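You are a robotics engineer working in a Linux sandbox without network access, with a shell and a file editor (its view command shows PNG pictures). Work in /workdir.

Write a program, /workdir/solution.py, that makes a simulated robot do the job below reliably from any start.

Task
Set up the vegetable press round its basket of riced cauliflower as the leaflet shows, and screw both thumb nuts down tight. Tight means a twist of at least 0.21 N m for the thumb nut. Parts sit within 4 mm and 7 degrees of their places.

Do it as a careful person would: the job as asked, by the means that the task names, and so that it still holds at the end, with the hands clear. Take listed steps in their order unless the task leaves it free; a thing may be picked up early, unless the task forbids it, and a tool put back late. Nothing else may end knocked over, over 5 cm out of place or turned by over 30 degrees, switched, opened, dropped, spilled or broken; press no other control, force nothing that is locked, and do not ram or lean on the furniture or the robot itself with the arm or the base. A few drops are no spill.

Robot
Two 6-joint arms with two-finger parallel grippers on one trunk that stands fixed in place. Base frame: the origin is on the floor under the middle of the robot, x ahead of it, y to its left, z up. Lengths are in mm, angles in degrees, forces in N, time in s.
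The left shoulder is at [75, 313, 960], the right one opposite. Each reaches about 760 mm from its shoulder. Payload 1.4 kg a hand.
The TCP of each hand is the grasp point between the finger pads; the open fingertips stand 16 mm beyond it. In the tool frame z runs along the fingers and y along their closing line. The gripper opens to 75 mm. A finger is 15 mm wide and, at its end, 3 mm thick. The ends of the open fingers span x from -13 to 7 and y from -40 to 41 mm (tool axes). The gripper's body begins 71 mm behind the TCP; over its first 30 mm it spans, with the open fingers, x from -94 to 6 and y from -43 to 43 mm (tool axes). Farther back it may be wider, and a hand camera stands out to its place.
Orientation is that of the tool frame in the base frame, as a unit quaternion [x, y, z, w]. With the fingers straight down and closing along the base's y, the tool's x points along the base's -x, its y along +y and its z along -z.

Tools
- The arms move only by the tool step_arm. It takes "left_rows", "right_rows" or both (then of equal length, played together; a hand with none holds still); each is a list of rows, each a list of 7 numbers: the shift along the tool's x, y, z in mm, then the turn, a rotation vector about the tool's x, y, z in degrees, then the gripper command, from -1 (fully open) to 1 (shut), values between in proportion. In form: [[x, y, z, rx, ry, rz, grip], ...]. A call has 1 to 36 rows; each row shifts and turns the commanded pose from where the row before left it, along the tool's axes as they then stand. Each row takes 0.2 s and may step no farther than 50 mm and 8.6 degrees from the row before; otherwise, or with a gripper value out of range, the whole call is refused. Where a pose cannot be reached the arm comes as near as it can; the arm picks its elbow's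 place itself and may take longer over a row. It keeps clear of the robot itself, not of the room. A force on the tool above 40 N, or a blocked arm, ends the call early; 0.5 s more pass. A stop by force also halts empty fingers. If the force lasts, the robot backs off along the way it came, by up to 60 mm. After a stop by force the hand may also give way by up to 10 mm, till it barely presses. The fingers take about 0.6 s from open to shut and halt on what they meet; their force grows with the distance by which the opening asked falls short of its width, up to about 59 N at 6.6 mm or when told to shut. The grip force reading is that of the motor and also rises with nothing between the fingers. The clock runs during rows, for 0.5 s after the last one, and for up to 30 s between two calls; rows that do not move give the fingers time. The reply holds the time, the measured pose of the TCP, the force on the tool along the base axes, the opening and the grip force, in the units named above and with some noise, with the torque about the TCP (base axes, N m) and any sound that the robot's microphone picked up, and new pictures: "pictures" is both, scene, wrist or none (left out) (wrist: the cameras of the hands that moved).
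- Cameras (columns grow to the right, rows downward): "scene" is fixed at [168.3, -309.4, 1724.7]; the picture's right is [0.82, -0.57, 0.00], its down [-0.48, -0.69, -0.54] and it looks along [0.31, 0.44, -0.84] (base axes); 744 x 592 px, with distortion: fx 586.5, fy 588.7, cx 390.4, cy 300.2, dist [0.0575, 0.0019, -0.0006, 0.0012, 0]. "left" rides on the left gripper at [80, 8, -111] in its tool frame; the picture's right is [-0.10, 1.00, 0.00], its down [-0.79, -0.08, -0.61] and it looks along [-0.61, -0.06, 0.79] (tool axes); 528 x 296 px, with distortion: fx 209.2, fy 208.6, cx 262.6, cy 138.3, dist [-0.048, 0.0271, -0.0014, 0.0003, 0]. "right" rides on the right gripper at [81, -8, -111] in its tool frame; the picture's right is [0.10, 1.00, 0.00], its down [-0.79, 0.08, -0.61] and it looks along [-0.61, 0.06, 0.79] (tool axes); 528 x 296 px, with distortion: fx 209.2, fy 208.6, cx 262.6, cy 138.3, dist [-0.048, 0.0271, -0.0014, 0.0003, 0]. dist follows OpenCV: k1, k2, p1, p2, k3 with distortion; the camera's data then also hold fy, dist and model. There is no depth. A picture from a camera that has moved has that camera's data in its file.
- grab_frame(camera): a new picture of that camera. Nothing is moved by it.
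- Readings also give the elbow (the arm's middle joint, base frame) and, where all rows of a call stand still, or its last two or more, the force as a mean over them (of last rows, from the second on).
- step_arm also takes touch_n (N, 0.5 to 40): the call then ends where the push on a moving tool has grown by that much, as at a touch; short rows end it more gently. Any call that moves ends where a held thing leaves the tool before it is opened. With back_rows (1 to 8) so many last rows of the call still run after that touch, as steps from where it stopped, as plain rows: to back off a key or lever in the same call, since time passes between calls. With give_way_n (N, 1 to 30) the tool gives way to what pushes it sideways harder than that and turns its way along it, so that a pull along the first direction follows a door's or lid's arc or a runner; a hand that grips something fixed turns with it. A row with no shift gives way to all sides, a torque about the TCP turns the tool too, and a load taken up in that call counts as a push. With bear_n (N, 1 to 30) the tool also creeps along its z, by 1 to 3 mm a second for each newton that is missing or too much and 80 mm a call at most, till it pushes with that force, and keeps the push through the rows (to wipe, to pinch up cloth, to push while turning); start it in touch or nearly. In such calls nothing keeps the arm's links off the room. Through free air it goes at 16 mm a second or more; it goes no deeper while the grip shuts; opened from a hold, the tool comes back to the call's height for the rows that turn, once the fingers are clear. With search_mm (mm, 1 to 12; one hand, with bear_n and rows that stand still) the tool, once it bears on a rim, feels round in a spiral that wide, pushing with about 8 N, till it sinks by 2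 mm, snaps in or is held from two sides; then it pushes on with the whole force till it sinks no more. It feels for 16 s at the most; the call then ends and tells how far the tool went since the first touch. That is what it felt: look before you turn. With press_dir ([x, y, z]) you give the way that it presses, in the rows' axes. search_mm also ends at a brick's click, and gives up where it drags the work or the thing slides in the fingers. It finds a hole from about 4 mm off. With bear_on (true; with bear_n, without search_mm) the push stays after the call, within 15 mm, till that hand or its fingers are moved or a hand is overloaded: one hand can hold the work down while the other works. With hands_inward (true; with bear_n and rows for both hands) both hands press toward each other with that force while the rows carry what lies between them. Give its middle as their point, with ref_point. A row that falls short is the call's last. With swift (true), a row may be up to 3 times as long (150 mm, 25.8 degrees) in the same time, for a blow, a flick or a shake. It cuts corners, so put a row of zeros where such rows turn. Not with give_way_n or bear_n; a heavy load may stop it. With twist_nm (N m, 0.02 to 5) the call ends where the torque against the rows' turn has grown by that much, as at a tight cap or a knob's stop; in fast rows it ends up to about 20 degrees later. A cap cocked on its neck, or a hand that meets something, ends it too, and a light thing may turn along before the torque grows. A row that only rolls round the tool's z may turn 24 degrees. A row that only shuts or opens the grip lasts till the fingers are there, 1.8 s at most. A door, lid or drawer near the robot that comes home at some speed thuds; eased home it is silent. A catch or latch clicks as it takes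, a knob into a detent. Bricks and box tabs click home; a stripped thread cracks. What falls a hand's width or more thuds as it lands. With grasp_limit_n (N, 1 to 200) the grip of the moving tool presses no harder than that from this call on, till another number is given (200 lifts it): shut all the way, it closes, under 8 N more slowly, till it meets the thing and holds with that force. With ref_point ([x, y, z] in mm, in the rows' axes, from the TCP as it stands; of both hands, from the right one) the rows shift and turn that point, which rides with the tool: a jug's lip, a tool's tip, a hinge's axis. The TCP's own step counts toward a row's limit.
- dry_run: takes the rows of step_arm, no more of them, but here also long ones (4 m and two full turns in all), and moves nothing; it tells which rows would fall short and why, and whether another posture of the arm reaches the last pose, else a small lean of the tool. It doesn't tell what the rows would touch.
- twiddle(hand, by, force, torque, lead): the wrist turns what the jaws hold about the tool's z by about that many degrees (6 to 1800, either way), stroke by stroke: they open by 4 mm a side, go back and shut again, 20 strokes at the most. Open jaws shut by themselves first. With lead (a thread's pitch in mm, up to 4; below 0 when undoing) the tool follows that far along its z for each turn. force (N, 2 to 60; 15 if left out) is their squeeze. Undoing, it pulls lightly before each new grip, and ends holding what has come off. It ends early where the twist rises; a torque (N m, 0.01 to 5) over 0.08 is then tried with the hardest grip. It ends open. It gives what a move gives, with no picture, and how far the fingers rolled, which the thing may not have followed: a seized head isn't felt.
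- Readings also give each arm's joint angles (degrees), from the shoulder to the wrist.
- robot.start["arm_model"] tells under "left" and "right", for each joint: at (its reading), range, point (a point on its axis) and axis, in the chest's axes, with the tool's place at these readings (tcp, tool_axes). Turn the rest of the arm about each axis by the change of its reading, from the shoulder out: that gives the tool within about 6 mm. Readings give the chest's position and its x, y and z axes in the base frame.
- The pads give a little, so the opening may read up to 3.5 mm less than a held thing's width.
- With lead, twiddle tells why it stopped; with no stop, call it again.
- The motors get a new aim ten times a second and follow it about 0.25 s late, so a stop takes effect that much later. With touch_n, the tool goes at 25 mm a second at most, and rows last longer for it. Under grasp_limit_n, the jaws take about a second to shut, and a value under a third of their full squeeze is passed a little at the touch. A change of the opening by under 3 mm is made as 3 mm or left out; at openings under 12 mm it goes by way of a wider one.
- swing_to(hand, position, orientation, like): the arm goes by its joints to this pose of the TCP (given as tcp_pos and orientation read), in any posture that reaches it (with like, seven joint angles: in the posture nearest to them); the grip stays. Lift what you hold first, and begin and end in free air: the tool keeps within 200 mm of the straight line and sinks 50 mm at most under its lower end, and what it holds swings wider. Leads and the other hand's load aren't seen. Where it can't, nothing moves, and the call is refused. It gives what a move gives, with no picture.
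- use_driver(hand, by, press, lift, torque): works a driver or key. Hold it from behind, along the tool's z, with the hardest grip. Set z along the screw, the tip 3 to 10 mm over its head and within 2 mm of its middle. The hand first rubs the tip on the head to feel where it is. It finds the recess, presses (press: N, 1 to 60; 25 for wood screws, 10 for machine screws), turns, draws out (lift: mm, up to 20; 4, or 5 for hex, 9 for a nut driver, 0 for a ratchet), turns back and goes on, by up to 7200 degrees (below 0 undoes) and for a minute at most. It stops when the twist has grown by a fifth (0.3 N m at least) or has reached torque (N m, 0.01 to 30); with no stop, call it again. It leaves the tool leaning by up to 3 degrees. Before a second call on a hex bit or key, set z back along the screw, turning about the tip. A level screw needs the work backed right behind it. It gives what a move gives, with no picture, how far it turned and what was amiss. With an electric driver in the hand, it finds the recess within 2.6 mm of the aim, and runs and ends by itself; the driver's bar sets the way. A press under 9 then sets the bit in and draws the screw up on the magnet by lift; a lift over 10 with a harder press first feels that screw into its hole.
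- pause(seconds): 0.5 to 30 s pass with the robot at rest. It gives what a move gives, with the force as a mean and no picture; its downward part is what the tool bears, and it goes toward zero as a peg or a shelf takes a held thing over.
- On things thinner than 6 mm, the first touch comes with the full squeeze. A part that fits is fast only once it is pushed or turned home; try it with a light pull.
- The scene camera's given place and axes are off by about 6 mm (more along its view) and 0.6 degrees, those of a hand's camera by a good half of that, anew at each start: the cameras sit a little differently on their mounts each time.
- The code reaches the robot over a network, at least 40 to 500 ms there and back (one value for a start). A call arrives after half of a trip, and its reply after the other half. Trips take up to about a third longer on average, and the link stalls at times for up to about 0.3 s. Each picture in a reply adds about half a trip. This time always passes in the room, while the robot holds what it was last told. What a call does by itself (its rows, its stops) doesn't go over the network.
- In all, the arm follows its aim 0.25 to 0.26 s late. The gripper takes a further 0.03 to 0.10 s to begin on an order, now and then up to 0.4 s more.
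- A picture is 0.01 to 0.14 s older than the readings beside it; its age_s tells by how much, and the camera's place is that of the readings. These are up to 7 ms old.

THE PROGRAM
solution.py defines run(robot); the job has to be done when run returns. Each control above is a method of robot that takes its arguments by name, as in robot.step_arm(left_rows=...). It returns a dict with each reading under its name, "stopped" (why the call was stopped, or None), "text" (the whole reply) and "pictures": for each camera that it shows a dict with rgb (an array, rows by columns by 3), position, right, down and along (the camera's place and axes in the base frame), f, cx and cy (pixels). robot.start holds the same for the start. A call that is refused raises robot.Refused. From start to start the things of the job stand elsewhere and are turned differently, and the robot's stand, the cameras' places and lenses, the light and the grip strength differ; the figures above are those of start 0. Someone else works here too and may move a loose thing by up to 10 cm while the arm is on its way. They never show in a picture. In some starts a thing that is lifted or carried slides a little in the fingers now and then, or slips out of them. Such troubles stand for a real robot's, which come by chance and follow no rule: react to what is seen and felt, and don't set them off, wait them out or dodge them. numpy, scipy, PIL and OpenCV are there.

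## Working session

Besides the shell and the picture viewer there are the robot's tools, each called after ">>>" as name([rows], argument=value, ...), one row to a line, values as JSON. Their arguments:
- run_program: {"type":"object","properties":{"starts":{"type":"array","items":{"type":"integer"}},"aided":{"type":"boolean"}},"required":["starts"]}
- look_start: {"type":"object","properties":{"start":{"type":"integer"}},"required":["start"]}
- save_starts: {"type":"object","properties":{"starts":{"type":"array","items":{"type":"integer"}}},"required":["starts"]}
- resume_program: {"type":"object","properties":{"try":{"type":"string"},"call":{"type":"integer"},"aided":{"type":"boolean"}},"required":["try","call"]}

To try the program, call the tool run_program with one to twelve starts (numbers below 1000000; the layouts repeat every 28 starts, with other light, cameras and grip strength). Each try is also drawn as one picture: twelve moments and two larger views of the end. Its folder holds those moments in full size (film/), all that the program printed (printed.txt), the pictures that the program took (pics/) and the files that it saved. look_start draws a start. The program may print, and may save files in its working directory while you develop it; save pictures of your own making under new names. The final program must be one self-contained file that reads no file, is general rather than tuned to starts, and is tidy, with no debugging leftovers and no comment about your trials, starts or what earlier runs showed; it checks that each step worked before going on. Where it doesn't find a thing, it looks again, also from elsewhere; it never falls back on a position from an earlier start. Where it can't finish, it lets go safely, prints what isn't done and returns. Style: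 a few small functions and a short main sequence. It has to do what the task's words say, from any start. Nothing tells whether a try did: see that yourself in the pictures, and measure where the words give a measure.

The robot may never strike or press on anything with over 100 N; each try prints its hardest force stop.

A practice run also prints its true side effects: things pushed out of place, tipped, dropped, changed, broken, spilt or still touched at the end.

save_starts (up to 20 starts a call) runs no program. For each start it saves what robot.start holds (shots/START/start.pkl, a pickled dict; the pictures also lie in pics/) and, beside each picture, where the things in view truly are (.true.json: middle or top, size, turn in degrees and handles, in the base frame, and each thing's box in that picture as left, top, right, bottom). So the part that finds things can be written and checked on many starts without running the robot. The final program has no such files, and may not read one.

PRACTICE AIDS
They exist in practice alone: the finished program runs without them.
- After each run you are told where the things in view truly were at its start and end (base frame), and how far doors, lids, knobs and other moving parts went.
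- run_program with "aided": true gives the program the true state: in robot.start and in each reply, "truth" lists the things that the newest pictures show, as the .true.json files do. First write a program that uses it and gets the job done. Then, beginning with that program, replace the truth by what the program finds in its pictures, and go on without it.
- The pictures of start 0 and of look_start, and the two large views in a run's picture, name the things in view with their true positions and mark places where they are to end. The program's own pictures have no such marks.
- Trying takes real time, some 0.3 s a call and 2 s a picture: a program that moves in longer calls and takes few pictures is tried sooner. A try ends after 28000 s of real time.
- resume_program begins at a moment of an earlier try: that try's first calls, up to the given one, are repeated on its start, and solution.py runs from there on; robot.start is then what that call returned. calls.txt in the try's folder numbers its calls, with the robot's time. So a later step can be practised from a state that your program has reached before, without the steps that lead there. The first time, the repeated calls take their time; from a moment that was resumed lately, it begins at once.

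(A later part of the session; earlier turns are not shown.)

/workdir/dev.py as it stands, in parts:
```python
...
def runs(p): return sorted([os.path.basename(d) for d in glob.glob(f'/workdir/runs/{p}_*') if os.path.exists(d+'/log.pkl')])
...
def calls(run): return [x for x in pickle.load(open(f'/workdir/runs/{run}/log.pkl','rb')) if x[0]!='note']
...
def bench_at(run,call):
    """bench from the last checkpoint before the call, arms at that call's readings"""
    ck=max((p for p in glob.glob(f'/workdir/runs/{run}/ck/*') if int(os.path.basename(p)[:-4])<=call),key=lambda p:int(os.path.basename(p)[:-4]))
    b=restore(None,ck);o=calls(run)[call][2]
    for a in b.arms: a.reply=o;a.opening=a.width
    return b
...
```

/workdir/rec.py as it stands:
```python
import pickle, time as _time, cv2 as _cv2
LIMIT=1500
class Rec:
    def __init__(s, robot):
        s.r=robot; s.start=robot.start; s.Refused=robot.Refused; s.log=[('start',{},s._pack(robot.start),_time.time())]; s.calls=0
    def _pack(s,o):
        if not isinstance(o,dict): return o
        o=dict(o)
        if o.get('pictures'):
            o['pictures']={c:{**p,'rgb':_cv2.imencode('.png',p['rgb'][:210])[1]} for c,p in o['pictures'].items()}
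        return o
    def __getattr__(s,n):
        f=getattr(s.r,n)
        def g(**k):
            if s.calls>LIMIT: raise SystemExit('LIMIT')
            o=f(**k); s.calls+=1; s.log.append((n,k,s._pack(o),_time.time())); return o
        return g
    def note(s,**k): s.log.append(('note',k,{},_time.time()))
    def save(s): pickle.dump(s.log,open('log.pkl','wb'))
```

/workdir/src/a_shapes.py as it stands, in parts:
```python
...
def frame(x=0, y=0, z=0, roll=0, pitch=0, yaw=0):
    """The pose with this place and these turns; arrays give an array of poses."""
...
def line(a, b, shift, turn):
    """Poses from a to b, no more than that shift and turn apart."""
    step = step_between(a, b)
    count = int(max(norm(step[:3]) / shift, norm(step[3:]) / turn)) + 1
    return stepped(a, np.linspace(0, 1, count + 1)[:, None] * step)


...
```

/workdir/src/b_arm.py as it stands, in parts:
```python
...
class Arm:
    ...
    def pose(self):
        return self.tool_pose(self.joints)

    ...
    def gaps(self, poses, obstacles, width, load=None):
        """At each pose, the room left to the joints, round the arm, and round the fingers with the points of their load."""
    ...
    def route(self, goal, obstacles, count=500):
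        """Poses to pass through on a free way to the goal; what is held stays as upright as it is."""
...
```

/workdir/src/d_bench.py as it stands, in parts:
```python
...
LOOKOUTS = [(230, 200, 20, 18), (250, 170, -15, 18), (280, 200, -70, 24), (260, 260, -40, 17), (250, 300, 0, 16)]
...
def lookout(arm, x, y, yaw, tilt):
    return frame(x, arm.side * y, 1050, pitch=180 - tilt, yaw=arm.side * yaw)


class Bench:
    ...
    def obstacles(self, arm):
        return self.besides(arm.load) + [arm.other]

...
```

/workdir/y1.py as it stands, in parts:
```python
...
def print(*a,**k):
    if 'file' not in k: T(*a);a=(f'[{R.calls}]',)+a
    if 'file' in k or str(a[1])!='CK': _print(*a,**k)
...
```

```bash
cd /workdir && cat src/f_work.py main.txt; cat mk.sh y1.py tr.sh
```

```text
# ---------------------------------------------------------------- handling the parts

HELD_SPREAD = np.array([4, 4, 4, 4, 6, 3])
PUSH = 3.5  # N with which a part is eased into its place


def take(bench, arm, part, hold, views):
    """Grips the part in that hold, after a last look from the hand itself, and lifts it."""
    width = GRIPS[part.name].width
    tool = access(bench, arm, part, part.pose, 30, hold[None])[0][0]
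    grasp = inv(part.pose) @ tool
    bench.park(arm.other)
    arm.set_opening(width + PLAY)
    bench.move(arm, tool @ BACK_OFF)
    view = arm.look()
    refine(views + [view], part, bench.things, LOOSE_SPREAD / 2, (2, 1, 1))
    if len(view.edges(part, bench.things)) > 40 and matcher([view], part, bench.things)(part.pose, 1) < .13:
        raise Failed(f'the {part.name} is no longer where it was')
    tool, arm.engaged = part.pose @ grasp, True
    above = tool @ frame(4 * tool[2, 0], 0, 4 * tool[2, 2])
    part.failed_holds.append(hold)
    arm.settle(above @ frame(z=-18), 2)
    arm.follow([above], pace=4)
    arm.settle(tool)
    if norm(step_between(arm.pose, tool)[:3]) > 5:
        raise Failed(f'the fingers do not get round the {part.name}')
    arm.set_opening(0)
    if not .85 * width - 1.5 < arm.width < width + 5:
        raise Failed(f'the fingers have not got hold of the {part.name}')
    arm.load, arm.origin, arm.hold = part, tool @ hold, frame(*step_between(arm.pose, tool)[:3].clip(-5, 5) * [1, 0, 1]) @ hold
    arm.follow([frame(z=30) @ tool], pace=10)
    part.failed_holds.clear()


def let_go(arm):
    """Opens the fingers a little and draws them back."""
    width, arm.load = max(arm.width, GRIPS[arm.load.name].width if arm.load else 0), None
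    if not arm.opening:
        arm.set_opening(min(width + PLAY, OPEN))
    arm.follow([arm.pose @ BACK_OFF], pace=10)
    arm.engaged = False


def lower(arm, tool, step):
    """Lowers the load step by step towards that pose of the tool, easing it on where it sticks; returns the way that is left."""
    left, push = (arm.pose - tool)[2, 3], 0
    while left > 1:
        arm.follow([frame(z=left - 2 if push else max(left - step, -1.5)) @ tool], pace=2, push=push)
        before, left = left, min(left, (arm.pose - tool)[2, 3])
        stuck = left > before - 1
        if stuck and push:
            break
        push = PUSH * stuck
    if arm.push:
        arm.follow([frame(z=left - 1) @ tool], push=0)
    return left


def put_down(bench, arm, goal):
    """Sets the load down on the table or on a board, about as the goal tells."""
    points = carry(goal, arm.load.skin())
    tool = frame(z=(ground(points, bench.slabs) - points[:, 2]).max()) @ goal @ inv(arm.hold)
    bench.move(arm, frame(z=30) @ tool)
    arm.settle(frame(z=8) @ tool)
    lower(arm, tool, 4)
    let_go(arm)


def align(bench, arm, goal):
    """Brings the load to the goal over the press, by both hands' views of the load and the press."""
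    part, earlier, seen, misses = arm.load, [], False, 0
    bench.move(arm, frame(z=10) @ goal @ inv(arm.hold))
    for attempt in range(5):
        own = arm.look()
        views = [arm.other.look() if seen else bench.watch(arm.other, part.pose[:3, 3], part.viewing_distance + 20, earlier + [own]), own]
        for view in views:
            anchor(view, [bench.base], bench.things)
        refine(views, part, bench.things, HELD_SPREAD * (.5 if seen else 1 + misses / 2), (6, 4, 3, 2, 1, 1))
        settled = seen and abs(step_between(arm.pose @ arm.hold, part.pose)).max() < 2.5
        seen, earlier = matcher([own], part, bench.things)(part.pose, 1) > .25, earlier + views[:1]
        arm.hold, misses = inv(arm.pose) @ part.pose if seen else arm.hold, misses + (not seen)
        arm.check_load()
        if misses > max(attempt, 2):
            raise Failed(f'the {part.name} does not sit in the fingers as it should')
        if settled:
            break
        if seen:
            arm.settle(goal @ inv(arm.hold), 2)
    bench.park(arm.other)


def feel_in(arm, tool, depth, reach):
    """Tries the likeliest spots round that pose of the tool, one by one, until the load sinks in by the depth; returns the pose that did it."""
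    shifts = np.stack(combos(*2 * [np.arange(-4, 4.1, .25) * reach]), 1)
    odds, drift = np.exp(-norm(shifts, axis=1) / reach), np.zeros(2)
    for _ in range(25):
        shift = shifts[(np.exp(-(cdist(shifts, shifts) / reach) ** 2) @ odds).argmax()]
        above = frame(*(shift - drift)) @ tool
        arm.settle(frame(z=3) @ above, 1)
        left = lower(arm, frame(z=-depth - 2) @ above, 5)
        reached = (arm.pose - tool)[:2, 3]
        if left < 2:
            return frame(*reached) @ tool
        arm.follow([frame(z=4) @ above], push=0)
        if (arm.pose - tool)[2, 3] < -1:
            return frame(*reached) @ tool
        odds *= 1 - .85 * np.exp(-(norm(shifts - reached, axis=1) / reach) ** 4)
        drift += (reached - shift) / 2
    raise Failed(f'the {arm.load.name} does not go in')


def set_in(bench, arm, seat):
    """Lowers the load into its seat as far as the hand can follow it, and lets go."""
    part = arm.load
    tool = access(bench, arm, part, seat.at(seat.safe), seat.rise, arm.hold[None])[0][0]
    mouth = frame(z=seat.mouth - seat.safe) @ tool @ arm.hold
    align(bench, arm, frame(z=8) @ mouth)
    depth = seat.mouth - seat.bottom
    tool = feel_in(arm, mouth @ inv(arm.hold), min(7, .65 * depth), 1.5)
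    way = frame(z=-np.linspace(0, depth, 16)) @ tool
    free = (arm.gaps(np.array([way, way @ BACK_OFF]), bench.obstacles(arm), arm.width + PLAY) > [6, 6, 0]).all((0, 2))
    with suppress(Failed):
        lower(arm, frame(z=-max(depth * (free.cumprod().sum() - 1) / 15, seat.mouth - seat.safe)) @ tool, 7)
    let_go(arm)


def sits_at(bench, part, place):
    """Looks whether the part sits at about that place in the press, and notes where it is seen."""
    part.pose = place
    views = bench.circle_round(part.middle, part.viewing_distance + 20, [bench.base])
    match = refine(views, part, bench.things, LOOSE_SPREAD * [.5, .5, 1, .7, .7, .3], (4, 3, 2, 1))
    return match > .2 and norm((part.pose - place)[:3, 3]) < 5 and lean(part.pose) < 6


def free_hand(bench, arm):
    """Puts down what the hand still holds, or draws the fingers back from what they were about to take."""
    if arm.load:
        arm.follow([frame(z=15) @ arm.pose], pace=5)
        choices = [access(bench, arm, arm.load, pose, 30, arm.hold[None]) for pose in (arm.origin, *rests(bench, arm.load, 10))]
        put_down(bench, arm, min(choices, key=lambda choice: choice[1])[0][0] @ arm.hold)
    elif arm.engaged:
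        let_go(arm)


def move_on(bench, part, seat):
    """Takes a loose part to its seat or, where no one hold will do for that, to a better place to take it from."""
    views = bench.locate(part)
    leg = seat.leg(part)
    if leg.risk > RELAY + .5:
        leg = seat.leg(part, 14)
    if leg.risk == np.inf:
        raise Failed(f'neither hand can take the {part.name} to its place')
    take(bench, leg.arm, part, leg.hold, views)
    if leg.goal is None:
        set_in(bench, leg.arm, seat)
    else:
        put_down(bench, leg.arm, leg.goal)


def fit_part(bench, part, seat):
    """Tells whether the part is seen in its seat, and moves it on if it isn't."""
    place = seat.at(seat.bottom)
    if norm((part.pose - place)[:2, 3]) < 25 and any(sits_at(bench, part, place) for _ in range(2)):
        part.pose = place
        return True
    move_on(bench, part, seat)
    return False


def persist(bench, step, part, target, tries):
    """Repeats a step, each time with empty hands, until it tells that it is done."""
    for _ in range(tries):
        try:
            for arm in bench.arms:
                free_hand(bench, arm)
            if step(bench, part, target):
                return
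        except Failed as trouble:
            print(f'Trying again: {trouble}.')
    raise Failed(f'the {part.name} does not get into its place')


def fit_parts(bench, name):
    """Does one step of the leaflet; of a pair, each part goes to the rod that suits it better."""
    parts, seats = [part for part in bench.loose if part.name == name], seats_for(bench, name)
    if len(seats) > 1:
        seats = min(seats, seats[::-1], key=lambda order: sum(min(seat.leg(part).risk, 2 * RELAY) for part, seat in zip(parts, order)))
    for part, seat in zip(parts, seats):
        persist(bench, fit_part, part, seat, 12)
        bench.loose.remove(part)
        bench.fitted.append(part)


# ---------------------------------------------------------------- the thumb nuts

PITCH, THREAD = 1.25, 8.3  # the rods' pitch, and how far a nut runs down until it is tight
TIGHT = .34  # N m beyond the usual twist of the running nut, which holds the joints' friction


def swing(bench, arm, nut):
    """The longest run of poses, 5 degrees apart, in which the hand can turn the nut clockwise."""
    some_holds, drawbacks = holds(nut.name)
    tools = frame(*nut.pose[:3, 3], yaw=np.arange(0, -720, -5)) @ inv(some_holds)[:, None]
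    free = (arm.gaps(np.array([tools, frame(z=-THREAD) @ tools]), bench.besides(nut), GRIPS[nut.name].width + PLAY) > [30, 15, 3]).all((0, -1))
    runs = free.cumsum(1) - np.maximum.accumulate(free.cumsum(1) * ~free, 1)
    best, last = np.unravel_index((runs - 30 * drawbacks[:, None]).argmax(), runs.shape)
    return tools[best, last + 1 - runs[best, last]:last + 1]


def stroke(arm, way, step, twists):
    """Grips the nut and turns it along the way, noting the twist after each step; returns the poses passed and whether it is tight."""
    width = GRIPS['thumb nut'].width
    arm.settle(way[0], 1.5)
    arm.set_opening(0)
    if abs(arm.width - width) > 5:
        raise Failed('the fingers have not got hold of the thumb nut')
    for end in range(1 + step, len(way) + 1, step):
        arm.follow(way[end - step:end][::-3][::-1], push=0)
        twists.append(arm.reading('wrist_torque')[2])
        if tight := twists[-1] > np.median(twists) + TIGHT:
            break
    arm.set_opening(width + PLAY)
    return way[:end], tight


def screw(bench, nut, travel, gently):
    """Turns the nut down, stroke by stroke, by that travel or until it is tight; tells whether it is."""
    arm, way = max(((arm, swing(bench, arm, nut)) for arm in bench.arms), key=lambda choice: len(choice[1]))
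    if len(way) < 6:
        raise Failed('neither hand has room to turn the thumb nut')
    passed, tight, poses_left, twists = way[:len(way) // 2], False, int(travel / PITCH * 72), [.15] * 5
    bench.park(arm.other)
    arm.set_opening(GRIPS[nut.name].width + PLAY)
    bench.move(arm, passed[-1] @ BACK_OFF)
    arm.engaged = True
    while poses_left > 4 and not tight:
        arm.follow(passed[::3][::-1])
        passed, tight = stroke(arm, way[:poses_left], 1 if gently else len(way[1:poses_left]), twists)
        down, poses_left = frame(z=(1 - len(passed)) * PITCH / 72), poses_left + 1 - len(passed)
        way, passed, nut.pose = down @ way, down @ passed, down @ nut.pose
    let_go(arm)
    return tight


def run_down(bench, nut, place):
    """Turns the nut down to just above its last place; tells whether it is seen to have come down."""
    screw(bench, nut, (nut.pose - place)[2, 3] - 2, gently=False)
    return height_over(bench, nut, place) < 4.5


def tighten(bench, nut, place):
    """Screws the nut on until it is tight; tells whether it is, and is seen in its last place."""
    tight = screw(bench, nut, (nut.pose - place)[2, 3] + 2.5, gently=True)
    return height_over(bench, nut, place) < 2 and tight


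def height_over(bench, nut, place):
    """Looks how far the nut has still to go down its rod to that place."""
    expected = nut.pose
    seen = sits_at(bench, nut, expected) or sits_at(bench, nut, frame(z=THREAD - 1) @ place)
    height = np.clip(((nut.pose if seen else expected) - place)[2, 3], 0, THREAD)
    nut.pose = frame(z=height) @ place
    return height


def tighten_nuts(bench):
    """Runs both nuts down to their collars, so that the bar stays level, and then screws each one tight."""
    places = {part: frame(z=-THREAD) @ part.pose for part in bench.fitted if part.name == 'thumb nut'}
    for step in (run_down, tighten):
        for nut, place in places.items():
            persist(bench, step, nut, place, 4)


# ---------------------------------------------------------------- the job

def withdraw(bench):
    """Leaves both hands empty and clear of everything."""
    for finish in (free_hand, Bench.park) if bench.base else ():
        for arm in bench.arms:
            with suppress(Failed):
                finish(bench, arm)


def run(robot):
    bench = Bench(robot)
    try:
        bench.survey()
        for name in STEPS:
            fit_parts(bench, name)
        tighten_nuts(bench)
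    except Failed as trouble:
        missing = [name for name in STEPS if sum(part.name == name for part in bench.fitted) <= (name in PAIRED)]
        print(f'Stopped: {trouble}. Not done:', *(f'fitting a {name},' for name in missing), 'tightening the thumb nuts.')
    withdraw(bench)
#!/bin/bash
( echo 'import os; os.environ["OMP_NUM_THREADS"]=os.environ["OPENBLAS_NUM_THREADS"]="1"'; cat src/*.py main.txt rec.py xdev.py "$@" ) > solution.py
# instrumented full run
LIMIT=3500
import sys
_out=open('trace.txt','w');R=None
def T(*a):
    print(f'[{R.calls}]',*a,file=_out,flush=True)
_print=print
def print(*a,**k):
    if 'file' not in k: T(*a);a=(f'[{R.calls}]',)+a
    if 'file' in k or str(a[1])!='CK': _print(*a,**k)
def shot(tag,v,*things):
    R.note(shot=tag,call=v.call,items=[(t.name,inv(v.camera)@t.pose) for t in things])
def wrap(owner,name):
    def deco(g):
        f=getattr(owner,name) if owner else globals()[name]
        h=lambda *a,**k:g(f,*a,**k)
        setattr(owner,name,h) if owner else globals().__setitem__(name,h)
    return deco
@wrap(Arm,'look')
def _(f,a):
    v=f(a);v.call=len(R.log)-1;return v
@wrap(None,'spot')
def _(f,views,name,places,*a):
    r=f(views,name,places,*a);T('   spot',name,len(views),len(places),round(r[0],2),Thing(name,r[1]).middle.round(),round(lean(r[1])));return r
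@wrap(None,'refine')
def _(f,views,part,things,spread,blurs):
    who=sys._getframe(2).f_code.co_name;p=part.pose;m=f(views,part,things,spread,blurs)
    T('   refine',who,round(m,2),np.array([matcher([v],part,things)(part.pose,1) for v in views]),'d',(part.pose-p)[:3,3].round(1),step_between(p,part.pose)[3:].round(1),'lean',round(lean(part.pose),1),*(['err']+[v.error[:3].round(1) for v in views] if views[0].error.any() else []))
    if who!='inspect' or len(blurs)==3:
        for v in views[-1 if who=='take' else 0:]: shot(who,v,part,*([t for t in things if t.name=='base'] if v.error.any() else []))
    return m
@wrap(None,'take')
def _(f,b,a,part,hold,views):
    T(' take',part.name,a.name,'tilt',round((270-np.degrees(np.arctan2(hold[2,0],hold[2,2])))%360-90),part.middle.round(),round(lean(part.pose)));f(b,a,part,hold,views);T('   width',a.width,(a.hold-hold)[:3,3].round(1))
@wrap(None,'lower')
def _(f,a,tool,step):
    c=R.calls;z=(a.pose-tool)[2,3];r=f(a,tool,step);T('   lower',sys._getframe(2).f_code.co_name,round(z,1),'left',round(r,1),R.calls-c,'calls',(a.pose-tool)[:3,3].round(1),(a.pose@a.hold)[:3,3].round(1));return r
@wrap(None,'stroke')
def _(f,a,way,*x):
    c=len(R.log);r=f(a,way,*x);T('   stroke',a.name,round(180-lean(way[0])),len(r[0])*5,r[1],*[f"{o[a.name+'_wrist_torque'][2]:.2f}" for n,k,o,t in R.log[c:] if o and o[a.name+'_gripper_force']>20]);return r
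@wrap(Arm,'play')
def _(f,a,*x,**k):
    try: return f(a,*x,**k)
    finally:
        s=[l for l in a.reply['text'].split('\n') if l and not l.startswith(('left','right','chest','time','pic','stops so'))]
        if s: T('   !',s)
def main(r):
    global R;R=r;b=resumed(r)
    try:
        if not b: b=Bench(r);b.survey();checkpoint(b,'survey');T(*[a.errors.round(1) for a in b.arms])
        for name in STEPS:
            if any(t.name==name for t in b.loose): T('==',name);fit_parts(b,name);checkpoint(b,name)
            if name==LAST: break
        else: tighten_nuts(b)
        print('done')
    except Failed as trouble: print(f'Not done: {trouble}.')
    withdraw(b)
LAST=None
#!/bin/bash
# tr.sh RUN FROM TO [regex]
sed 's/  */ /g;s/\[ /[/g;s/ \]/]/g' runs/$1/trace.txt | awk -F'[][]' -v a=$2 -v b=$3 '$2>=a && $2<=b' | grep -E "${4:-.}" | sed 's/ err .*//;s/refine //' | cut -c1-${W:-150}
```

```bash
cd /workdir && cat dev.py rec.py xdev.py ed.py; ls runs | tail -30; du -sh runs seen shots; df -h . | tail -1
```

```text
import os; os.environ["OMP_NUM_THREADS"]=os.environ["OPENBLAS_NUM_THREADS"]="1"
import glob,pickle,json,time,sys
for _f in sorted(glob.glob('/workdir/src/*.py')): exec(compile(open(_f).read(),_f,'exec'))
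np.set_printoptions(suppress=True,linewidth=200,precision=2)
NAMES={'press base':'base','press basket':'basket','spring collar':'collar','parts board':'board','press leaflet':'leaflet'}
def true_things(lst):
    out=[]
    for t in lst:
        n=NAMES.get(t['name'],t['name'])
        T=frame(*t['centre'],yaw=t['yaw'],pitch=t['tilt'])@frame(z=-t['size'][2]/2)
        if n=='board': T=T@frame(yaw=90)
        if n=='leaflet': T=frame(*t['centre'][:2],740,yaw=t['yaw']+90)@frame(-95,pitch=31)
        if n in('base','board'): T[2,3]=740
        elif t['tilt']==0: T[2,3]=t['foot_top_z'][0]
        th=Thing(n,T);th.raw=t;out.append(th)
    return out
def layout(i):
    T={}
    for c in ('scene','left','right'):
        for t in json.load(open(f'/workdir/shots/{i%28}/pics/000_{c}.true.json'))['things']: T[(t['name'],tuple(t['centre']))]=t
    return true_things(T.values())
class Fake:
    def __init__(s,i): s.start=pickle.load(open(f'/workdir/shots/{i}/start.pkl','rb'))
def load(run):
    p=glob.glob(f'/workdir/runs/{run}/log.pkl') or glob.glob(f'/workdir/runs/{run}*/log.pkl')
    L=pickle.load(open(p[0],'rb'))
    for n,k,o,t in L:
        if isinstance(o,dict) and o.get('pictures'):
            for c,p in o['pictures'].items(): p['rgb']=cv2.imdecode(p['rgb'],1)
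    return L
def pics(L):
    out=[];last=L[0][2]
    for i,(n,k,o,t) in enumerate(L):
        if isinstance(o,dict) and 'left_tcp_pos' in o: last=o
        if isinstance(o,dict) and o.get('pictures'):
            for c,p in o['pictures'].items(): out.append(dict(p,cam=c,state=last,i=i,truth=o.get('truth')))
    return out
def mosaic(ims,cols,name,scale=1,labels=None):
    ims=[cv2.resize(np.ascontiguousarray(i),None,fx=scale,fy=scale,interpolation=cv2.INTER_CUBIC if scale>=1 else cv2.INTER_AREA) for i in ims]
    h=max(i.shape[0] for i in ims);w=max(i.shape[1] for i in ims)
    rows=-(-len(ims)//cols); M=np.zeros((rows*h,cols*w,3),np.uint8)
    for k,i in enumerate(ims):
        if labels is not None:
            cv2.putText(i,str(labels[k]),(3,13),0,.45,(0,0,0),3,cv2.LINE_AA);cv2.putText(i,str(labels[k]),(3,13),0,.45,(255,255,0),1,cv2.LINE_AA)
        M[k//cols*h:k//cols*h+i.shape[0],k%cols*w:k%cols*w+i.shape[1]]=i
    cv2.imwrite('/workdir/v/'+name+'.png',M[:,:,::-1])
def overlay(v,items,centre=None,half=None,s=3):
    """items: (pose in camera, edges)"""
    if centre is None: u=np.zeros(2,int);size=(528*s,210*s)
    else: u=np.round(centre).astype(int)-half;size=(int(2*half*s),)*2
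    im=cv2.warpAffine(v.picture['rgb'],np.array([[s,0,-u[0]*s],[0,s,-u[1]*s]],float),size,flags=cv2.INTER_CUBIC)
    for k,(P,E) in enumerate(items):
        for q in v.project(carry(P,E[:,:3])):
            if abs(q).max()<2000: cv2.circle(im,tuple(np.round((q-u)*s*16).astype(int).tolist()),12,[(0,255,255),(255,0,255),(255,255,0)][k%3],-1,cv2.LINE_AA,4)
    return im
cv2.setNumThreads(1)
class Log:
    def __init__(s,run):
        s.L=load(run);s.start=s.L[0][2] if s.L[0][2]['time']<5 else pickle.load(open(sorted(glob.glob(f'/workdir/runs/*_{run.split("_")[1]}/log.pkl'))[0],'rb'))[0][2];s.P=[p for p in pics(s.L) if p['cam']!='scene' and p['i']];s.arms={h:Arm(s,h) for h in('left','right')};s.n=int(run.split('start')[1]);s.arms['left'].other=s.arms['right'];s.arms['right'].other=s.arms['left']
        lag={h:0 for h in s.arms};q={h:a.joints[0] for h,a in s.arms.items()};s.lag=[]
        for n,k,o,t in s.L:
            if 'left_tcp_pos' in o:
                for h,a in s.arms.items():
                    if h+'_rows' in k: a.reply=o;j=solve_joints(a.side,a.read_pose)[0];lag[h]=np.clip(lag[h]+q[h]-j,-SLACK[0],SLACK[0]);q[h]=j
            s.lag.append(dict(lag))
        for a in s.arms.values():
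            f=f'/workdir/lab/bal_{s.n}_{a.name}.pkl'
            if os.path.exists(f): a.balance=pickle.load(open(f,'rb'))
    def view(s,p):
        a=s.arms[p['cam']];a.reply=a.other.reply=p['state'];a.lag[0]=s.lag[p['i']][p['cam']];return View(a,p)
def runs(p): return sorted([os.path.basename(d) for d in glob.glob(f'/workdir/runs/{p}_*') if os.path.exists(d+'/log.pkl')])
_x=open('/workdir/xdev.py').read();exec(_x[_x.index('def truth_frame'):_x.index('def resumed')])
def trace(run,first,last=None,hand=None):
    L=load(run)
    for i,(n,k,o,t) in list(enumerate(L))[first:last]:
        for h in ('left','right'):
            if (h+'_rows' in k or k.get('hand')==h) and hand in(None,h):
                print(i,h[0],len(k.get(h+'_rows',[])),*[f'{x}={y}' for x,y in k.items() if 'rows' not in x and x!='press_dir'],o[h+'_tcp_pos'],o[h+'_wrist_force'],o[h+'_width'],o['stopped'] or '')

SURVEYS=['008_start0','015_start1','015_start2']+runs('025')+runs('026')+['008_start9','008_start16','008_start17','011_start8','015_start27']+runs('027')+runs('028')+runs('029')[2:]+[r for r in runs('031') if '218' not in r]
def surveyed(run):
    """bench without parts, survey views, true parts"""
    g=Log(run);arms=list(g.arms.values());N=[k for n,k,o,t in g.L if n=='note' and 'errors' in k]
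    if N:
        b=Bench(g);T=[Thing(*x) for x in N[0]['things']];b.base=T[0];b.boards=T[1:3];b.furniture+=[Thing('leaflet', b.boards[0].pose @ frame(195, pitch=31))];E=N[0]['errors']
    else: b=restore(None,first_ck(run));E=[a.errors for a in b.arms]
    for a,e in zip(arms,E): a.errors=np.r_[e,0][:19]
    b.arms=arms;b.loose=[];V=[g.view(p) for p in g.P[:28 if run<'027' else 30]]
    if run<'025': calibrate(arms,V,b.things,b.things,(3,2,2,1.5))
    L=layout(g.n);M=truth_frame(b,L);T=[]
    for t in L:
        if t.name in GRIPS: t.pose=M@t.pose;T.append(t)
    return b,V,T
def seen_bench(i):
    b=Bench(Fake(i))
    if i==26:
        L=layout(i);b.base=L[0];b.boards=sorted([t for t in L if t.name=='board'],key=lambda t:-t.pose[1,3])
    else:
        L=[Thing(*x) for x in pickle.load(open(f'/workdir/seen/{i}.pkl','rb'))];b.base=L[0];b.boards=L[1:3]
        for a,e in zip(b.arms,pickle.load(open(f'/workdir/seen/e{i}.pkl','rb'))): a.errors=np.r_[e,0][:19]
    b.loose=[t for t in L if t.name in GRIPS];b.furniture+=[t for t in L if t.name=='leaflet']+[Thing('wall', b.boards[-1].pose @ frame(y=-390))]
    return b
def calls(run): return [x for x in pickle.load(open(f'/workdir/runs/{run}/log.pkl','rb')) if x[0]!='note']
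def tr2(run,a,b,off=0):
    L=calls(run)
    for i in range(a,b+1):
        n,k,o,t=L[i-off];h='left' if 'left_rows' in k else 'right';print(i,h[0],len(k[h+'_rows']),np.sum(k[h+'_rows'],0)[:6].round().astype(int),o[h+'_tcp_pos'],o[h+'_wrist_force'],o[h+'_width'],np.round(o[h+'_joint angles']).astype(int),(o['stopped'] or '')[:60])
def first_ck(run):
    n=run.split('start')[1]
    C=glob.glob(f'/workdir/runs/{run}/ck/*.pkl')
    return min(C,key=lambda p:int(os.path.basename(p)[:-4]))
def run_bench(run):
    g=Log(run);b=restore(None,first_ck(run))
    for a,o in zip(g.arms.values(),b.arms): a.errors=o.errors
    b.arms=list(g.arms.values());g.at={p['i']:p for p in g.P}
    return b,g
def notes(g,tag): return [k for n,k,o,t in g.L if n=='note' and k.get('shot')==tag]
def crop(v,c,r=30,size=110,items=()):
    q=carry(inv(v.camera),c[None]);half=int(r*209/q[0,2])+1
    return overlay(v,[(inv(v.camera)@t.pose,v.edges(t,(),2)) for t in items],v.project(q)[0],half,size/2/half)
def labelled(run):
    b,V,T=surveyed(run);T=[]
    for n,P,m,tilt in pickle.load(open(f'/workdir/lab/{run}.pkl','rb')): t=Thing(n,P);t.m=m;t.tilt=tilt;T.append(t)
    return b,V,T
def rays(v):
    p=v.picture;u=np.dstack(np.meshgrid(np.arange(528.),np.arange(204.)))
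    q=cv2.undistortPoints(u.reshape(-1,1,2),np.array([[p['f'],0,p['cx']],[0,p['fy'],p['cy']],[0,0,1]]),np.array(p['dist'])).reshape(204,528,2)
    return np.dstack([q,np.ones((204,528))])@v.camera[:3,:3].T
def silhouette(v,t,things,R):
    eye=v.camera[:3,3];d=t.middle-eye;U=R/norm(R,axis=2,keepdims=True);k=(U@d>np.sqrt(max(d@d-t.size**2,0)))&(v.clear>0);m=np.zeros(k.shape,bool)
    if k.sum()>3:
        P=eye+U[k]*(norm(d)+t.size);h=hidden(t.shape,carry(inv(t.pose),P),carry(inv(t.pose),eye[None])[0])
        m[k]=h&v.shows(eye+U[k]*(norm(d)-min(t.size,30)),[x for x in things if x is not t])
    return m
def thaw(d,joints,width,other,pic):
    a=Arm.__new__(Arm);a.__dict__.update(d);a.reply={a.name+'_width':width,a.name+'_orientation':[0,1,0,0],a.name+'_tcp_pos':[300,0,1000]};a.other=a
    v=View(a,pic);v.joints,v.other_arm=joints,other;return v
def close_sets(ks):
    for k in ks:
        for run,c,T,nf,V in pickle.load(open(f'/workdir/lab/close{k}.pkl','rb')):
            T=[Thing(*x) for x in T];yield run,c,T[nf:nf+3],T[nf+3],T[:nf+3]+T[nf+4:],V
def pair_sets(out,ks,only=None):
    for k in ks:
        for run,c,T,E,W in pickle.load(open(f'/workdir/lab/{out}{k}.pkl','rb')):
            if only and T[0][0] not in only: continue
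            T=[Thing(*x) for x in T];V=[thaw(*w) for w in W]
            for v,e in zip(V,E): v.error=e
            yield run,c,T[0],T[1:],V
def bench_at(run,call):
    """bench from the last checkpoint before the call, arms at that call's readings"""
    ck=max((p for p in glob.glob(f'/workdir/runs/{run}/ck/*') if int(os.path.basename(p)[:-4])<=call),key=lambda p:int(os.path.basename(p)[:-4]))
    b=restore(None,ck);o=calls(run)[call][2]
    for a in b.arms: a.reply=o;a.opening=a.width
    return b
def show_calls(run,cs,name='a',s=1,cols=3):
    g=Log(run);C=[x for x in g.L if x[0]!='note'];cs=[c for c in cs if C[c][2].get('pictures')]
    mosaic([list(C[c][2]['pictures'].values())[0]['rgb'] for c in cs],cols,name,s,[f"{c} {list(C[c][2]['pictures'])[0]}" for c in cs])
def shots_between(run,a,z,name='a',size=220,cols=6,r=35,tags=None):
    g=Log(run);P={p['i']:p for p in g.P};C=np.cumsum([x[0]!='note' for x in g.L])-1;ims=[];labs=[]
    for n,k,o,t in g.L:
        if n=='note' and 'items' in k and a<=C[k['call']]<=z and (not tags or k['shot'] in tags):
            v=g.view(P[k['call']]);T=[Thing(*x) for x in k['items']];q=T[0].middle;half=int(max(r,T[0].size*1.3)*209/max(q[2],60))
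            ims.append(overlay(v,[(t.pose,outline(t.shape,inv(t.pose)[:3,3],2+t.radius/40)) for t in T],v.project(q[None])[0].clip(-99,600),half,size/2/half));labs.append(f"{C[k['call']]} {k['shot']}")
    if name: mosaic(ims,cols,name,1,labs)
    return ims,labs
def many(L,cols=6,**k):
    R=[shots_between(*x,name=None,**k) for x in L];mosaic(sum([r[0] for r in R],[]),cols,'a',1,sum([r[1] for r in R],[]))
import pickle, time as _time, cv2 as _cv2
LIMIT=1500
class Rec:
    def __init__(s, robot):
        s.r=robot; s.start=robot.start; s.Refused=robot.Refused; s.log=[('start',{},s._pack(robot.start),_time.time())]; s.calls=0
    def _pack(s,o):
        if not isinstance(o,dict): return o
        o=dict(o)
        if o.get('pictures'):
            o['pictures']={c:{**p,'rgb':_cv2.imencode('.png',p['rgb'][:210])[1]} for c,p in o['pictures'].items()}
        return o
    def __getattr__(s,n):
        f=getattr(s.r,n)
        def g(**k):
            if s.calls>LIMIT: raise SystemExit('LIMIT')
            o=f(**k); s.calls+=1; s.log.append((n,k,s._pack(o),_time.time())); return o
        return g
    def note(s,**k): s.log.append(('note',k,{},_time.time()))
    def save(s): pickle.dump(s.log,open('log.pkl','wb'))
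import pickle, time
np.set_printoptions(suppress=True,linewidth=200,precision=2)
NAMES={'press base':'base','press basket':'basket','spring collar':'collar','parts board':'board','press leaflet':'leaflet'}
def true_things(lst):
    out=[]
    for t in lst:
        n=NAMES.get(t['name'],t['name'])
        T=frame(*t['centre'],yaw=t['yaw'],pitch=t['tilt'])@frame(z=-t['size'][2]/2)
        if n=='board': T=T@frame(yaw=90)
        if n=='leaflet': T=frame(*t['centre'][:2],740,yaw=t['yaw']+90)@frame(-95,pitch=31)
        if n in('base','board'): T[2,3]=740
        elif t['tilt']==0: T[2,3]=t['foot_top_z'][0]
        th=Thing(n,T);th.raw=t;out.append(th)
    return out
def layout(i):
    import json
    T={}
    for c in ('scene','left','right'):
        for t in json.load(open(f'/workdir/shots/{i%28}/pics/000_{c}.true.json'))['things']: T[(t['name'],tuple(t['centre']))]=t
    return true_things(T.values())
def say(a,t=''):
    o=a.reply
    print(f'[{a.robot.calls}]',t,a.name[0],a.pose[:3,3].round(1),o[a.name+'_wrist_force'],o[a.name+'_wrist_torque'],o[a.name+'_width'],o[a.name+'_gripper_force'],(o['stopped'] or '').split(':')[-1][:40],[l for l in o['text'].split('\n') if l and not l.startswith(('left','right','chest','time','stop'))] or '')
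def run(robot):
    r=Rec(robot)
    try: main(r)
    finally: r.save()
def which(r):
    return min(range(28),key=lambda i:norm(layout(i)[0].pose[:2,3]-r.base.pose[:2,3])+sum(min(norm(t.pose[:2,3]-b.pose[:2,3]) for b in r.boards) for t in layout(i) if t.name=='board'))
def truth_frame(b,L):
    A=np.array([t.pose[:2,3] for t in [L[0]]+[t for t in L if t.name=='board']]);B=np.array([min([t.pose[:2,3] for t in [b.base]+b.boards],key=lambda q:norm(q-p)) for p in A])
    a,c=(A-A.mean(0))@[1,1j],(B-B.mean(0))@[1,1j]
    return frame(*B.mean(0),yaw=np.angle((c*a.conj()).sum(),True))@frame(*-A.mean(0))
def seed(b,n):
    L=layout(n);M=truth_frame(b,L);b.loose=[Thing(t.name,M@t.pose) for t in L if t.name in GRIPS]
def checkpoint(b,tag):
    r=b.arms[0].robot;keep=[a.reply for a in b.arms]
    for a in b.arms: a.robot=None;a.reply={k:v for k,v in a.reply.items() if k!='pictures'}
    things=lambda L:[(t.name,t.pose) for t in L]
    S=dict(calls=r.calls,arms=[{k:v for k,v in a.__dict__.items() if k not in('other','load','robot')} for a in b.arms],loads=[b.loose.index(a.load) if a.load else None for a in b.arms],base=b.base.pose,**{k:things(getattr(b,k)) for k in('furniture','boards','loose','fitted')})
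    for a,k in zip(b.arms,keep): a.robot=r;a.reply=k
    os.makedirs('ck',exist_ok=True);pickle.dump(S,open(f'ck/{r.calls}.pkl','wb'));print('CK',r.calls,tag)
def restore(r,path):
    S=pickle.load(open(path,'rb'));b=Bench.__new__(Bench);b.arms=(Arm.__new__(Arm),Arm.__new__(Arm));b.rng=np.random.default_rng(0);b.base=Thing('base',S['base'])
    for k in('furniture','boards','loose','fitted'): setattr(b,k,[Thing(*t) for t in S[k]])
    for a,o,d,l in zip(b.arms,b.arms[::-1],S['arms'],S['loads']): a.balance=np.ones(4,np.float32);a.push=0;a.engaged=False;a.origin=None;a.__dict__.update(d,robot=r,other=o,load=None if l is None else b.loose[l]);a.errors=np.r_[a.errors,0][:19]
    if r is not None: r.calls=S['calls']
    return b
def resumed(r):
    """the checkpoint whose readings are those of robot.start"""
    import glob
    if r.start['time']<5: return None
    def d(p):
        o=max((a['reply'] for a in pickle.load(open(p,'rb'))['arms']),key=lambda o:o['time'])
        return sum(norm(np.subtract(o[h+'_tcp_pos'],r.start[h+'_tcp_pos'])) for h in('left','right'))+abs(o['time']-r.start['time'])/5
    p=min(glob.glob('/workdir/runs/*/ck/*.pkl'),key=d);print('resumed',p[14:],round(d(p),1));return restore(r,p)
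def sub(f,a,b):
    f=f if '.' in f else sorted(__import__('glob').glob(f'/workdir/src/{f}*.py'))[0]
    s=open(f).read(); assert s.count(a)==1,(f,a,s.count(a)); open(f,'w').write(s.replace(a,b))
def span(f,a,z,b):
    """replace from a up to (not including) z; z=None: to the end"""
    f=f if '.' in f else sorted(__import__('glob').glob(f'/workdir/src/{f}*.py'))[0]
    s=open(f).read(); assert s.count(a)==1,(f,a,s.count(a)); i=s.index(a); j=s.index(z,i+1) if z else len(s); open(f,'w').write(s[:i]+b+s[j:])
029_start5
029_start7
030_start16
030_start18
030_start5
030_start7
031_start196
031_start201
031_start203
031_start209
031_start211
031_start214
031_start215
031_start216
031_start218
031_start219
031_start221
031_start223
032_start231
032_start237
032_start243
032_start246
033_start224
033_start236
033_start241
033_start244
033_start247
033_start249
033_start251
033_start274
3.4G	runs
220K	seen
92M	shots
/dev/vda        252G  5.4G   76G   7% /
```

```bash
cd /workdir && cat b7.py t5.py b6.py | head -120
```

```text
"""cache of in-hand and seated view pairs"""
from dev import *
def freeze(v): return ({k:x for k,x in v.arm.__dict__.items() if k not in('robot','other','reply')},v.joints,v.width,v.other_arm,{k:x for k,x in v.picture.items() if k!='state'})
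for tags,out in ((('align',),'held'),(('seated','sits_at','check','is_seated'),'seat'),(('take',),'take')):
  S=[]
  for run in runs('027')+runs('028')+runs('029')[2:]+runs('030'):
    if not glob.glob(f'runs/{run}/ck'): continue
    b,g=run_bench(run);N=sum([notes(g,t) for t in tags],[]);last=None
    if out=='held' and run=='027_start2': print({k.get('shot') for n,k,o,t in g.L if n=='note'})
    pairs=list(zip(N[::2],N[1::2])) if out!='take' else [(k,) for k in N];F=[]
    for i,K in enumerate(pairs):
        n=K[0]['items'][0][0]
        if out=='held' and i+1<len(pairs) and pairs[i+1][0]['call']-K[0]['call']<22: continue
        V=[g.view(g.at[k['call']]) for k in K];F=[Thing(m,s.at(s.bottom)) for m in list(STEPS)[:list(STEPS).index(n)] for s in seats_for(b,m)]
        for v,k in zip(V,K):
            if len(k['items'])>1: v.error=step_between(v.camera,b.base.pose@inv(k['items'][1][1]))
        p=Thing(n,V[-1].camera@K[-1]['items'][0][1])
        S.append((run,K[0]['call'],[(x.name,x.pose) for x in [p]+b.slabs+F],[v.error for v in V],[freeze(v) for v in V]))
  for k in range(4): pickle.dump(S[k::4],open(f'lab/{out}{k}.pkl','wb'))
  print(out,len(S))
import re,glob,sys
for f in [f for p in sys.argv[1:] for f in sorted(glob.glob(f'runs/{p}*/trace.txt'))]:
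    cur=None;L=[]
    for l in open(f):
        if ' take ' in l and 'tilt' in l: cur=[l.split(']')[0][1:],' '.join(l.split()[2:]).split('[')[0],[]];L.append(cur)
        m=re.search(r'refine align (\S+) \[(.*?)\] d \[(.*?)\] \[(.*?)\]',l)
        if m and cur:
            d=[float(x) for x in m[3].split()];r=[float(x) for x in m[4].split()]
            cur[2].append((float(m[1]),round(sum(x*x for x in d)**.5),round(r[1])))
    for c in L:
        if c[2] and (len(c[2])>2 or c[2][0][0]<.35 or c[2][0][1]>5 or abs(c[2][0][2])>6): print(f[5:-10],*c)
from dev import *
import dev
rng=np.random.default_rng(0);R=[]
for run,c,slabs,t,TH,W in close_sets(range(4)):
    if t.name=='spring' or lean(t.pose)<10: continue
    V=[thaw(*w) for w in W[:2]];r=[]
    for a in (0,1):
        if a:
            for v in V: anchor(v,slabs,TH+[t])
        sc,P=spot(V,t.name,t.middle+rng.normal(0,20,(2500,3)),slabs,TH);r+=[sc,min(lean(P),180-lean(P))-lean(t.pose)]
    R.append(r+[norm(v.error[:3]) for v in V]);print(run,c,t.name,np.array(R[-1]),flush=True) if max(abs(r[1]),abs(r[3]))>12 else 0
R=np.array(R);print(len(R),R.mean(0),(abs(R)>12).sum(0))
```

```bash
cd /workdir && ./tr.sh 033_start251 60 90 | head -30; ./tr.sh 033_start274 400 420; cat w6.py | head -30; ls -t *.py | head -8
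```

```text
[63] spot drain grid 30 13483 0.91 [257. 500. 757.] 6
[63] spot basket 30 13483 0.58 [555. -215. 785.] 0
[63] spot drip pan 30 13483 0.67 [451. 416. 760.] 0
[63] spot press plate 30 13483 0.75 [339. -229. 764.] 2
[63] spot pusher block 30 13483 0.84 [258. 351. 778.] 0
[63] spot collar 30 13483 0.86 [244. -94. 748.] 27
[63] spot collar 30 13483 0.8 [425. 259. 753.] 4
[63] spot thumb nut 30 13483 0.78 [314. -134. 757.] 2
[63] spot thumb nut 30 13483 0.71 [251. 197. 753.] 43
[63] spot spring 30 13483 0.54 [533. 284. 767.] 4
[63] spot spring 30 13483 0.41 [513. -125. 766.] 2
[63] spot cross bar 30 13483 0.76 [435. -328. 756.] 1
[68] inspect 0.49 [0.53 0.4] d [0.4 -1.3 -1.1] [-3.2 -3.8 0.2] lean 2.0
[68] spot spring 2 2500 0.69 [532. 286. 766.] 1
[68] inspect 0.49 [0.53 0.4] d [0.1 -1.2 -0.5] [0.8 -0.3 0.] lean 1.9
[73] inspect 0.28 [0.28 0.25] d [1.5 1.9 -1.3] [1.4 -1. -0.1] lean 1.8
[73] spot spring 2 2500 0.52 [515. -124. 766.] 3
[73] inspect 0.28 [0.29 0.25] d [-0.2 -0.4 -0.9] [-0.1 1.6 -0.] lean 2.0
[73] CK 73 survey
[73] [0.1 -0.5 0. -1.7 -0.7 -1.4 -9.1 0.3 -0.8 0.2 -1. -0. -5.8 0.7 -1.6 -0.1 -0. 0.1 -0.1] [-0.4 -0.5 0.6 3.1 -0. 3.2 9.1 -0.3 -3.4 0.1 -1.1 -0. -1.1
[73] == drip pan
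[73] Trying again: no free way for the right arm.
[73] Trying again: no free way for the right arm.
[73] Trying again: no free way for the right arm.
[73] Trying again: no free way for the right arm.
[73] Trying again: no free way for the right arm.
[73] Trying again: no free way for the right arm.
[73] Trying again: no free way for the right arm.
[73] Trying again: no free way for the right arm.
[73] Trying again: no free way for the right arm.
[400] take 0.27 [0.25 0.2 0.33] d [-0.5 0.2 -1.3] [-0.9 -1.3 -0.] lean 76.8
[411] width 16.0 [0.2 0. -0.6]
[411] Trying again: no free way for the left arm.
from dev import *
import dev
E=[]
for run in (SURVEYS[::3]+["031_start218","031_start196","008_start16"])[int(sys.argv[1])::2]:
    g=Log(run);V=[g.view(p) for p in g.P[:10]];b=Bench(g);b.arms=list(g.arms.values());L=layout(g.n)
    for a in b.arms: a.balance=np.ones(4,np.float32)
    try: b.find_base(V);b.find_furniture(V)
    except Failed as e: print(run,e);continue
    M=truth_frame(b,L);e=[min(norm((M@t.pose-s.pose)[:2,3]) for t in L if t.name==s.name) for s in b.slabs]+[matcher(V,s,b.slabs)(s.pose,1) for s in b.slabs];E.append(np.r_[e[3:],b.arms[0].balance[::2],b.arms[1].balance[::2]])
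    if max(e[:3])>8 and max(e[:3])<400 or min(e[3:])<.25: print(run,np.array(e))
    for a in b.arms: pickle.dump(a.balance,open(f'/workdir/lab/bal_{g.n}_{a.name}.pkl','wb'))
print(np.percentile(E,[0,10,50,90,100],0))
dev.py
p1.py
solution.py
p5.py
t7.py
t6.py
b10.py
b9.py
```

```bash
cd /workdir && cat > r1.py <<'E'
"""route benchmark: consecutive free poses of real runs"""
from dev import *
import dev
def cases():
    C=[]
    b=bench_at('033_start251',73);a=b.arms[1]
    aside = np.clip((a.side * b.base.pose[1, 3] - 80) / 3, 0, 60)
    C.append(('251',b,a,a.reply,a.root @ frame(yaw=a.side * aside) @ inv(a.root) @ lookout(a, *LOOKOUTS[-1])))
    rng=np.random.default_rng(1)
    for run in runs('033')+runs('032'):
        L=calls(run);cks=sorted(int(os.path.basename(p)[:-4]) for p in glob.glob(f'runs/{run}/ck/*'))
        for ck in cks[::3]:
            b=bench_at(run,ck)
            for a in b.arms:
                S=[o for n,k,o,t in L if k.get('pictures') and a.name+'_rows' in k];keep=a.reply,a.other.reply
                a.other.reply=L[12][2] if a.name=='right' else L[22][2];G=[]
                for o in S:
                    a.reply=o
                    if a.gaps(a.pose[None],b.obstacles(a),75).min()>3: G.append((o,a.pose))
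                for _ in range(2):
                    i,j=rng.choice(len(G),2,False);C.append((f'{run} {ck} {a.name}',b,a,G[i][0],G[j][1],a.other.reply))
    return C
if __name__=='__main__':
  R=[]
  for c in cases()[int(sys.argv[1])::2]:
    name,b,a,o,goal=c[:5];a.reply=o
    if len(c)>5: a.other.reply=c[5]
    t=time.time()
    try:
        W=[a.pose]+a.route(goal,b.obstacles(a));P=np.concatenate([line(p,q,10,3) for p,q in zip(W,W[1:])]);rows=sum(len(line(p,q,40,7.6))-1 for p,q in zip(W,W[1:]))
        R.append((time.time()-t,len(W)-1,rows,a.gaps(P,b.obstacles(a),a.width)[:,1:].min()))
    except Failed: print('fail',name,time.time()-t)
  print(len(R),np.percentile(R,[0,50,90,100],0),np.mean(R,0))
E
(python3 r1.py 0 & python3 r1.py 1; wait)
```

```text
86 [[ 0.01  1.    1.    3.56]
 [ 0.02  1.   10.   28.63]
 [ 0.12  2.   18.5  53.81]
 [ 0.99  6.   34.   65.09]] [ 0.06  1.47 11.24 30.79]
fail 251 1.5522897243499756
86 [[ 0.01  1.    3.    1.51]
 [ 0.02  1.   10.   26.05]
 [ 0.13  2.   17.5  51.58]
 [ 0.42  3.   25.   67.  ]] [ 0.06  1.42 11.12 29.05]
```

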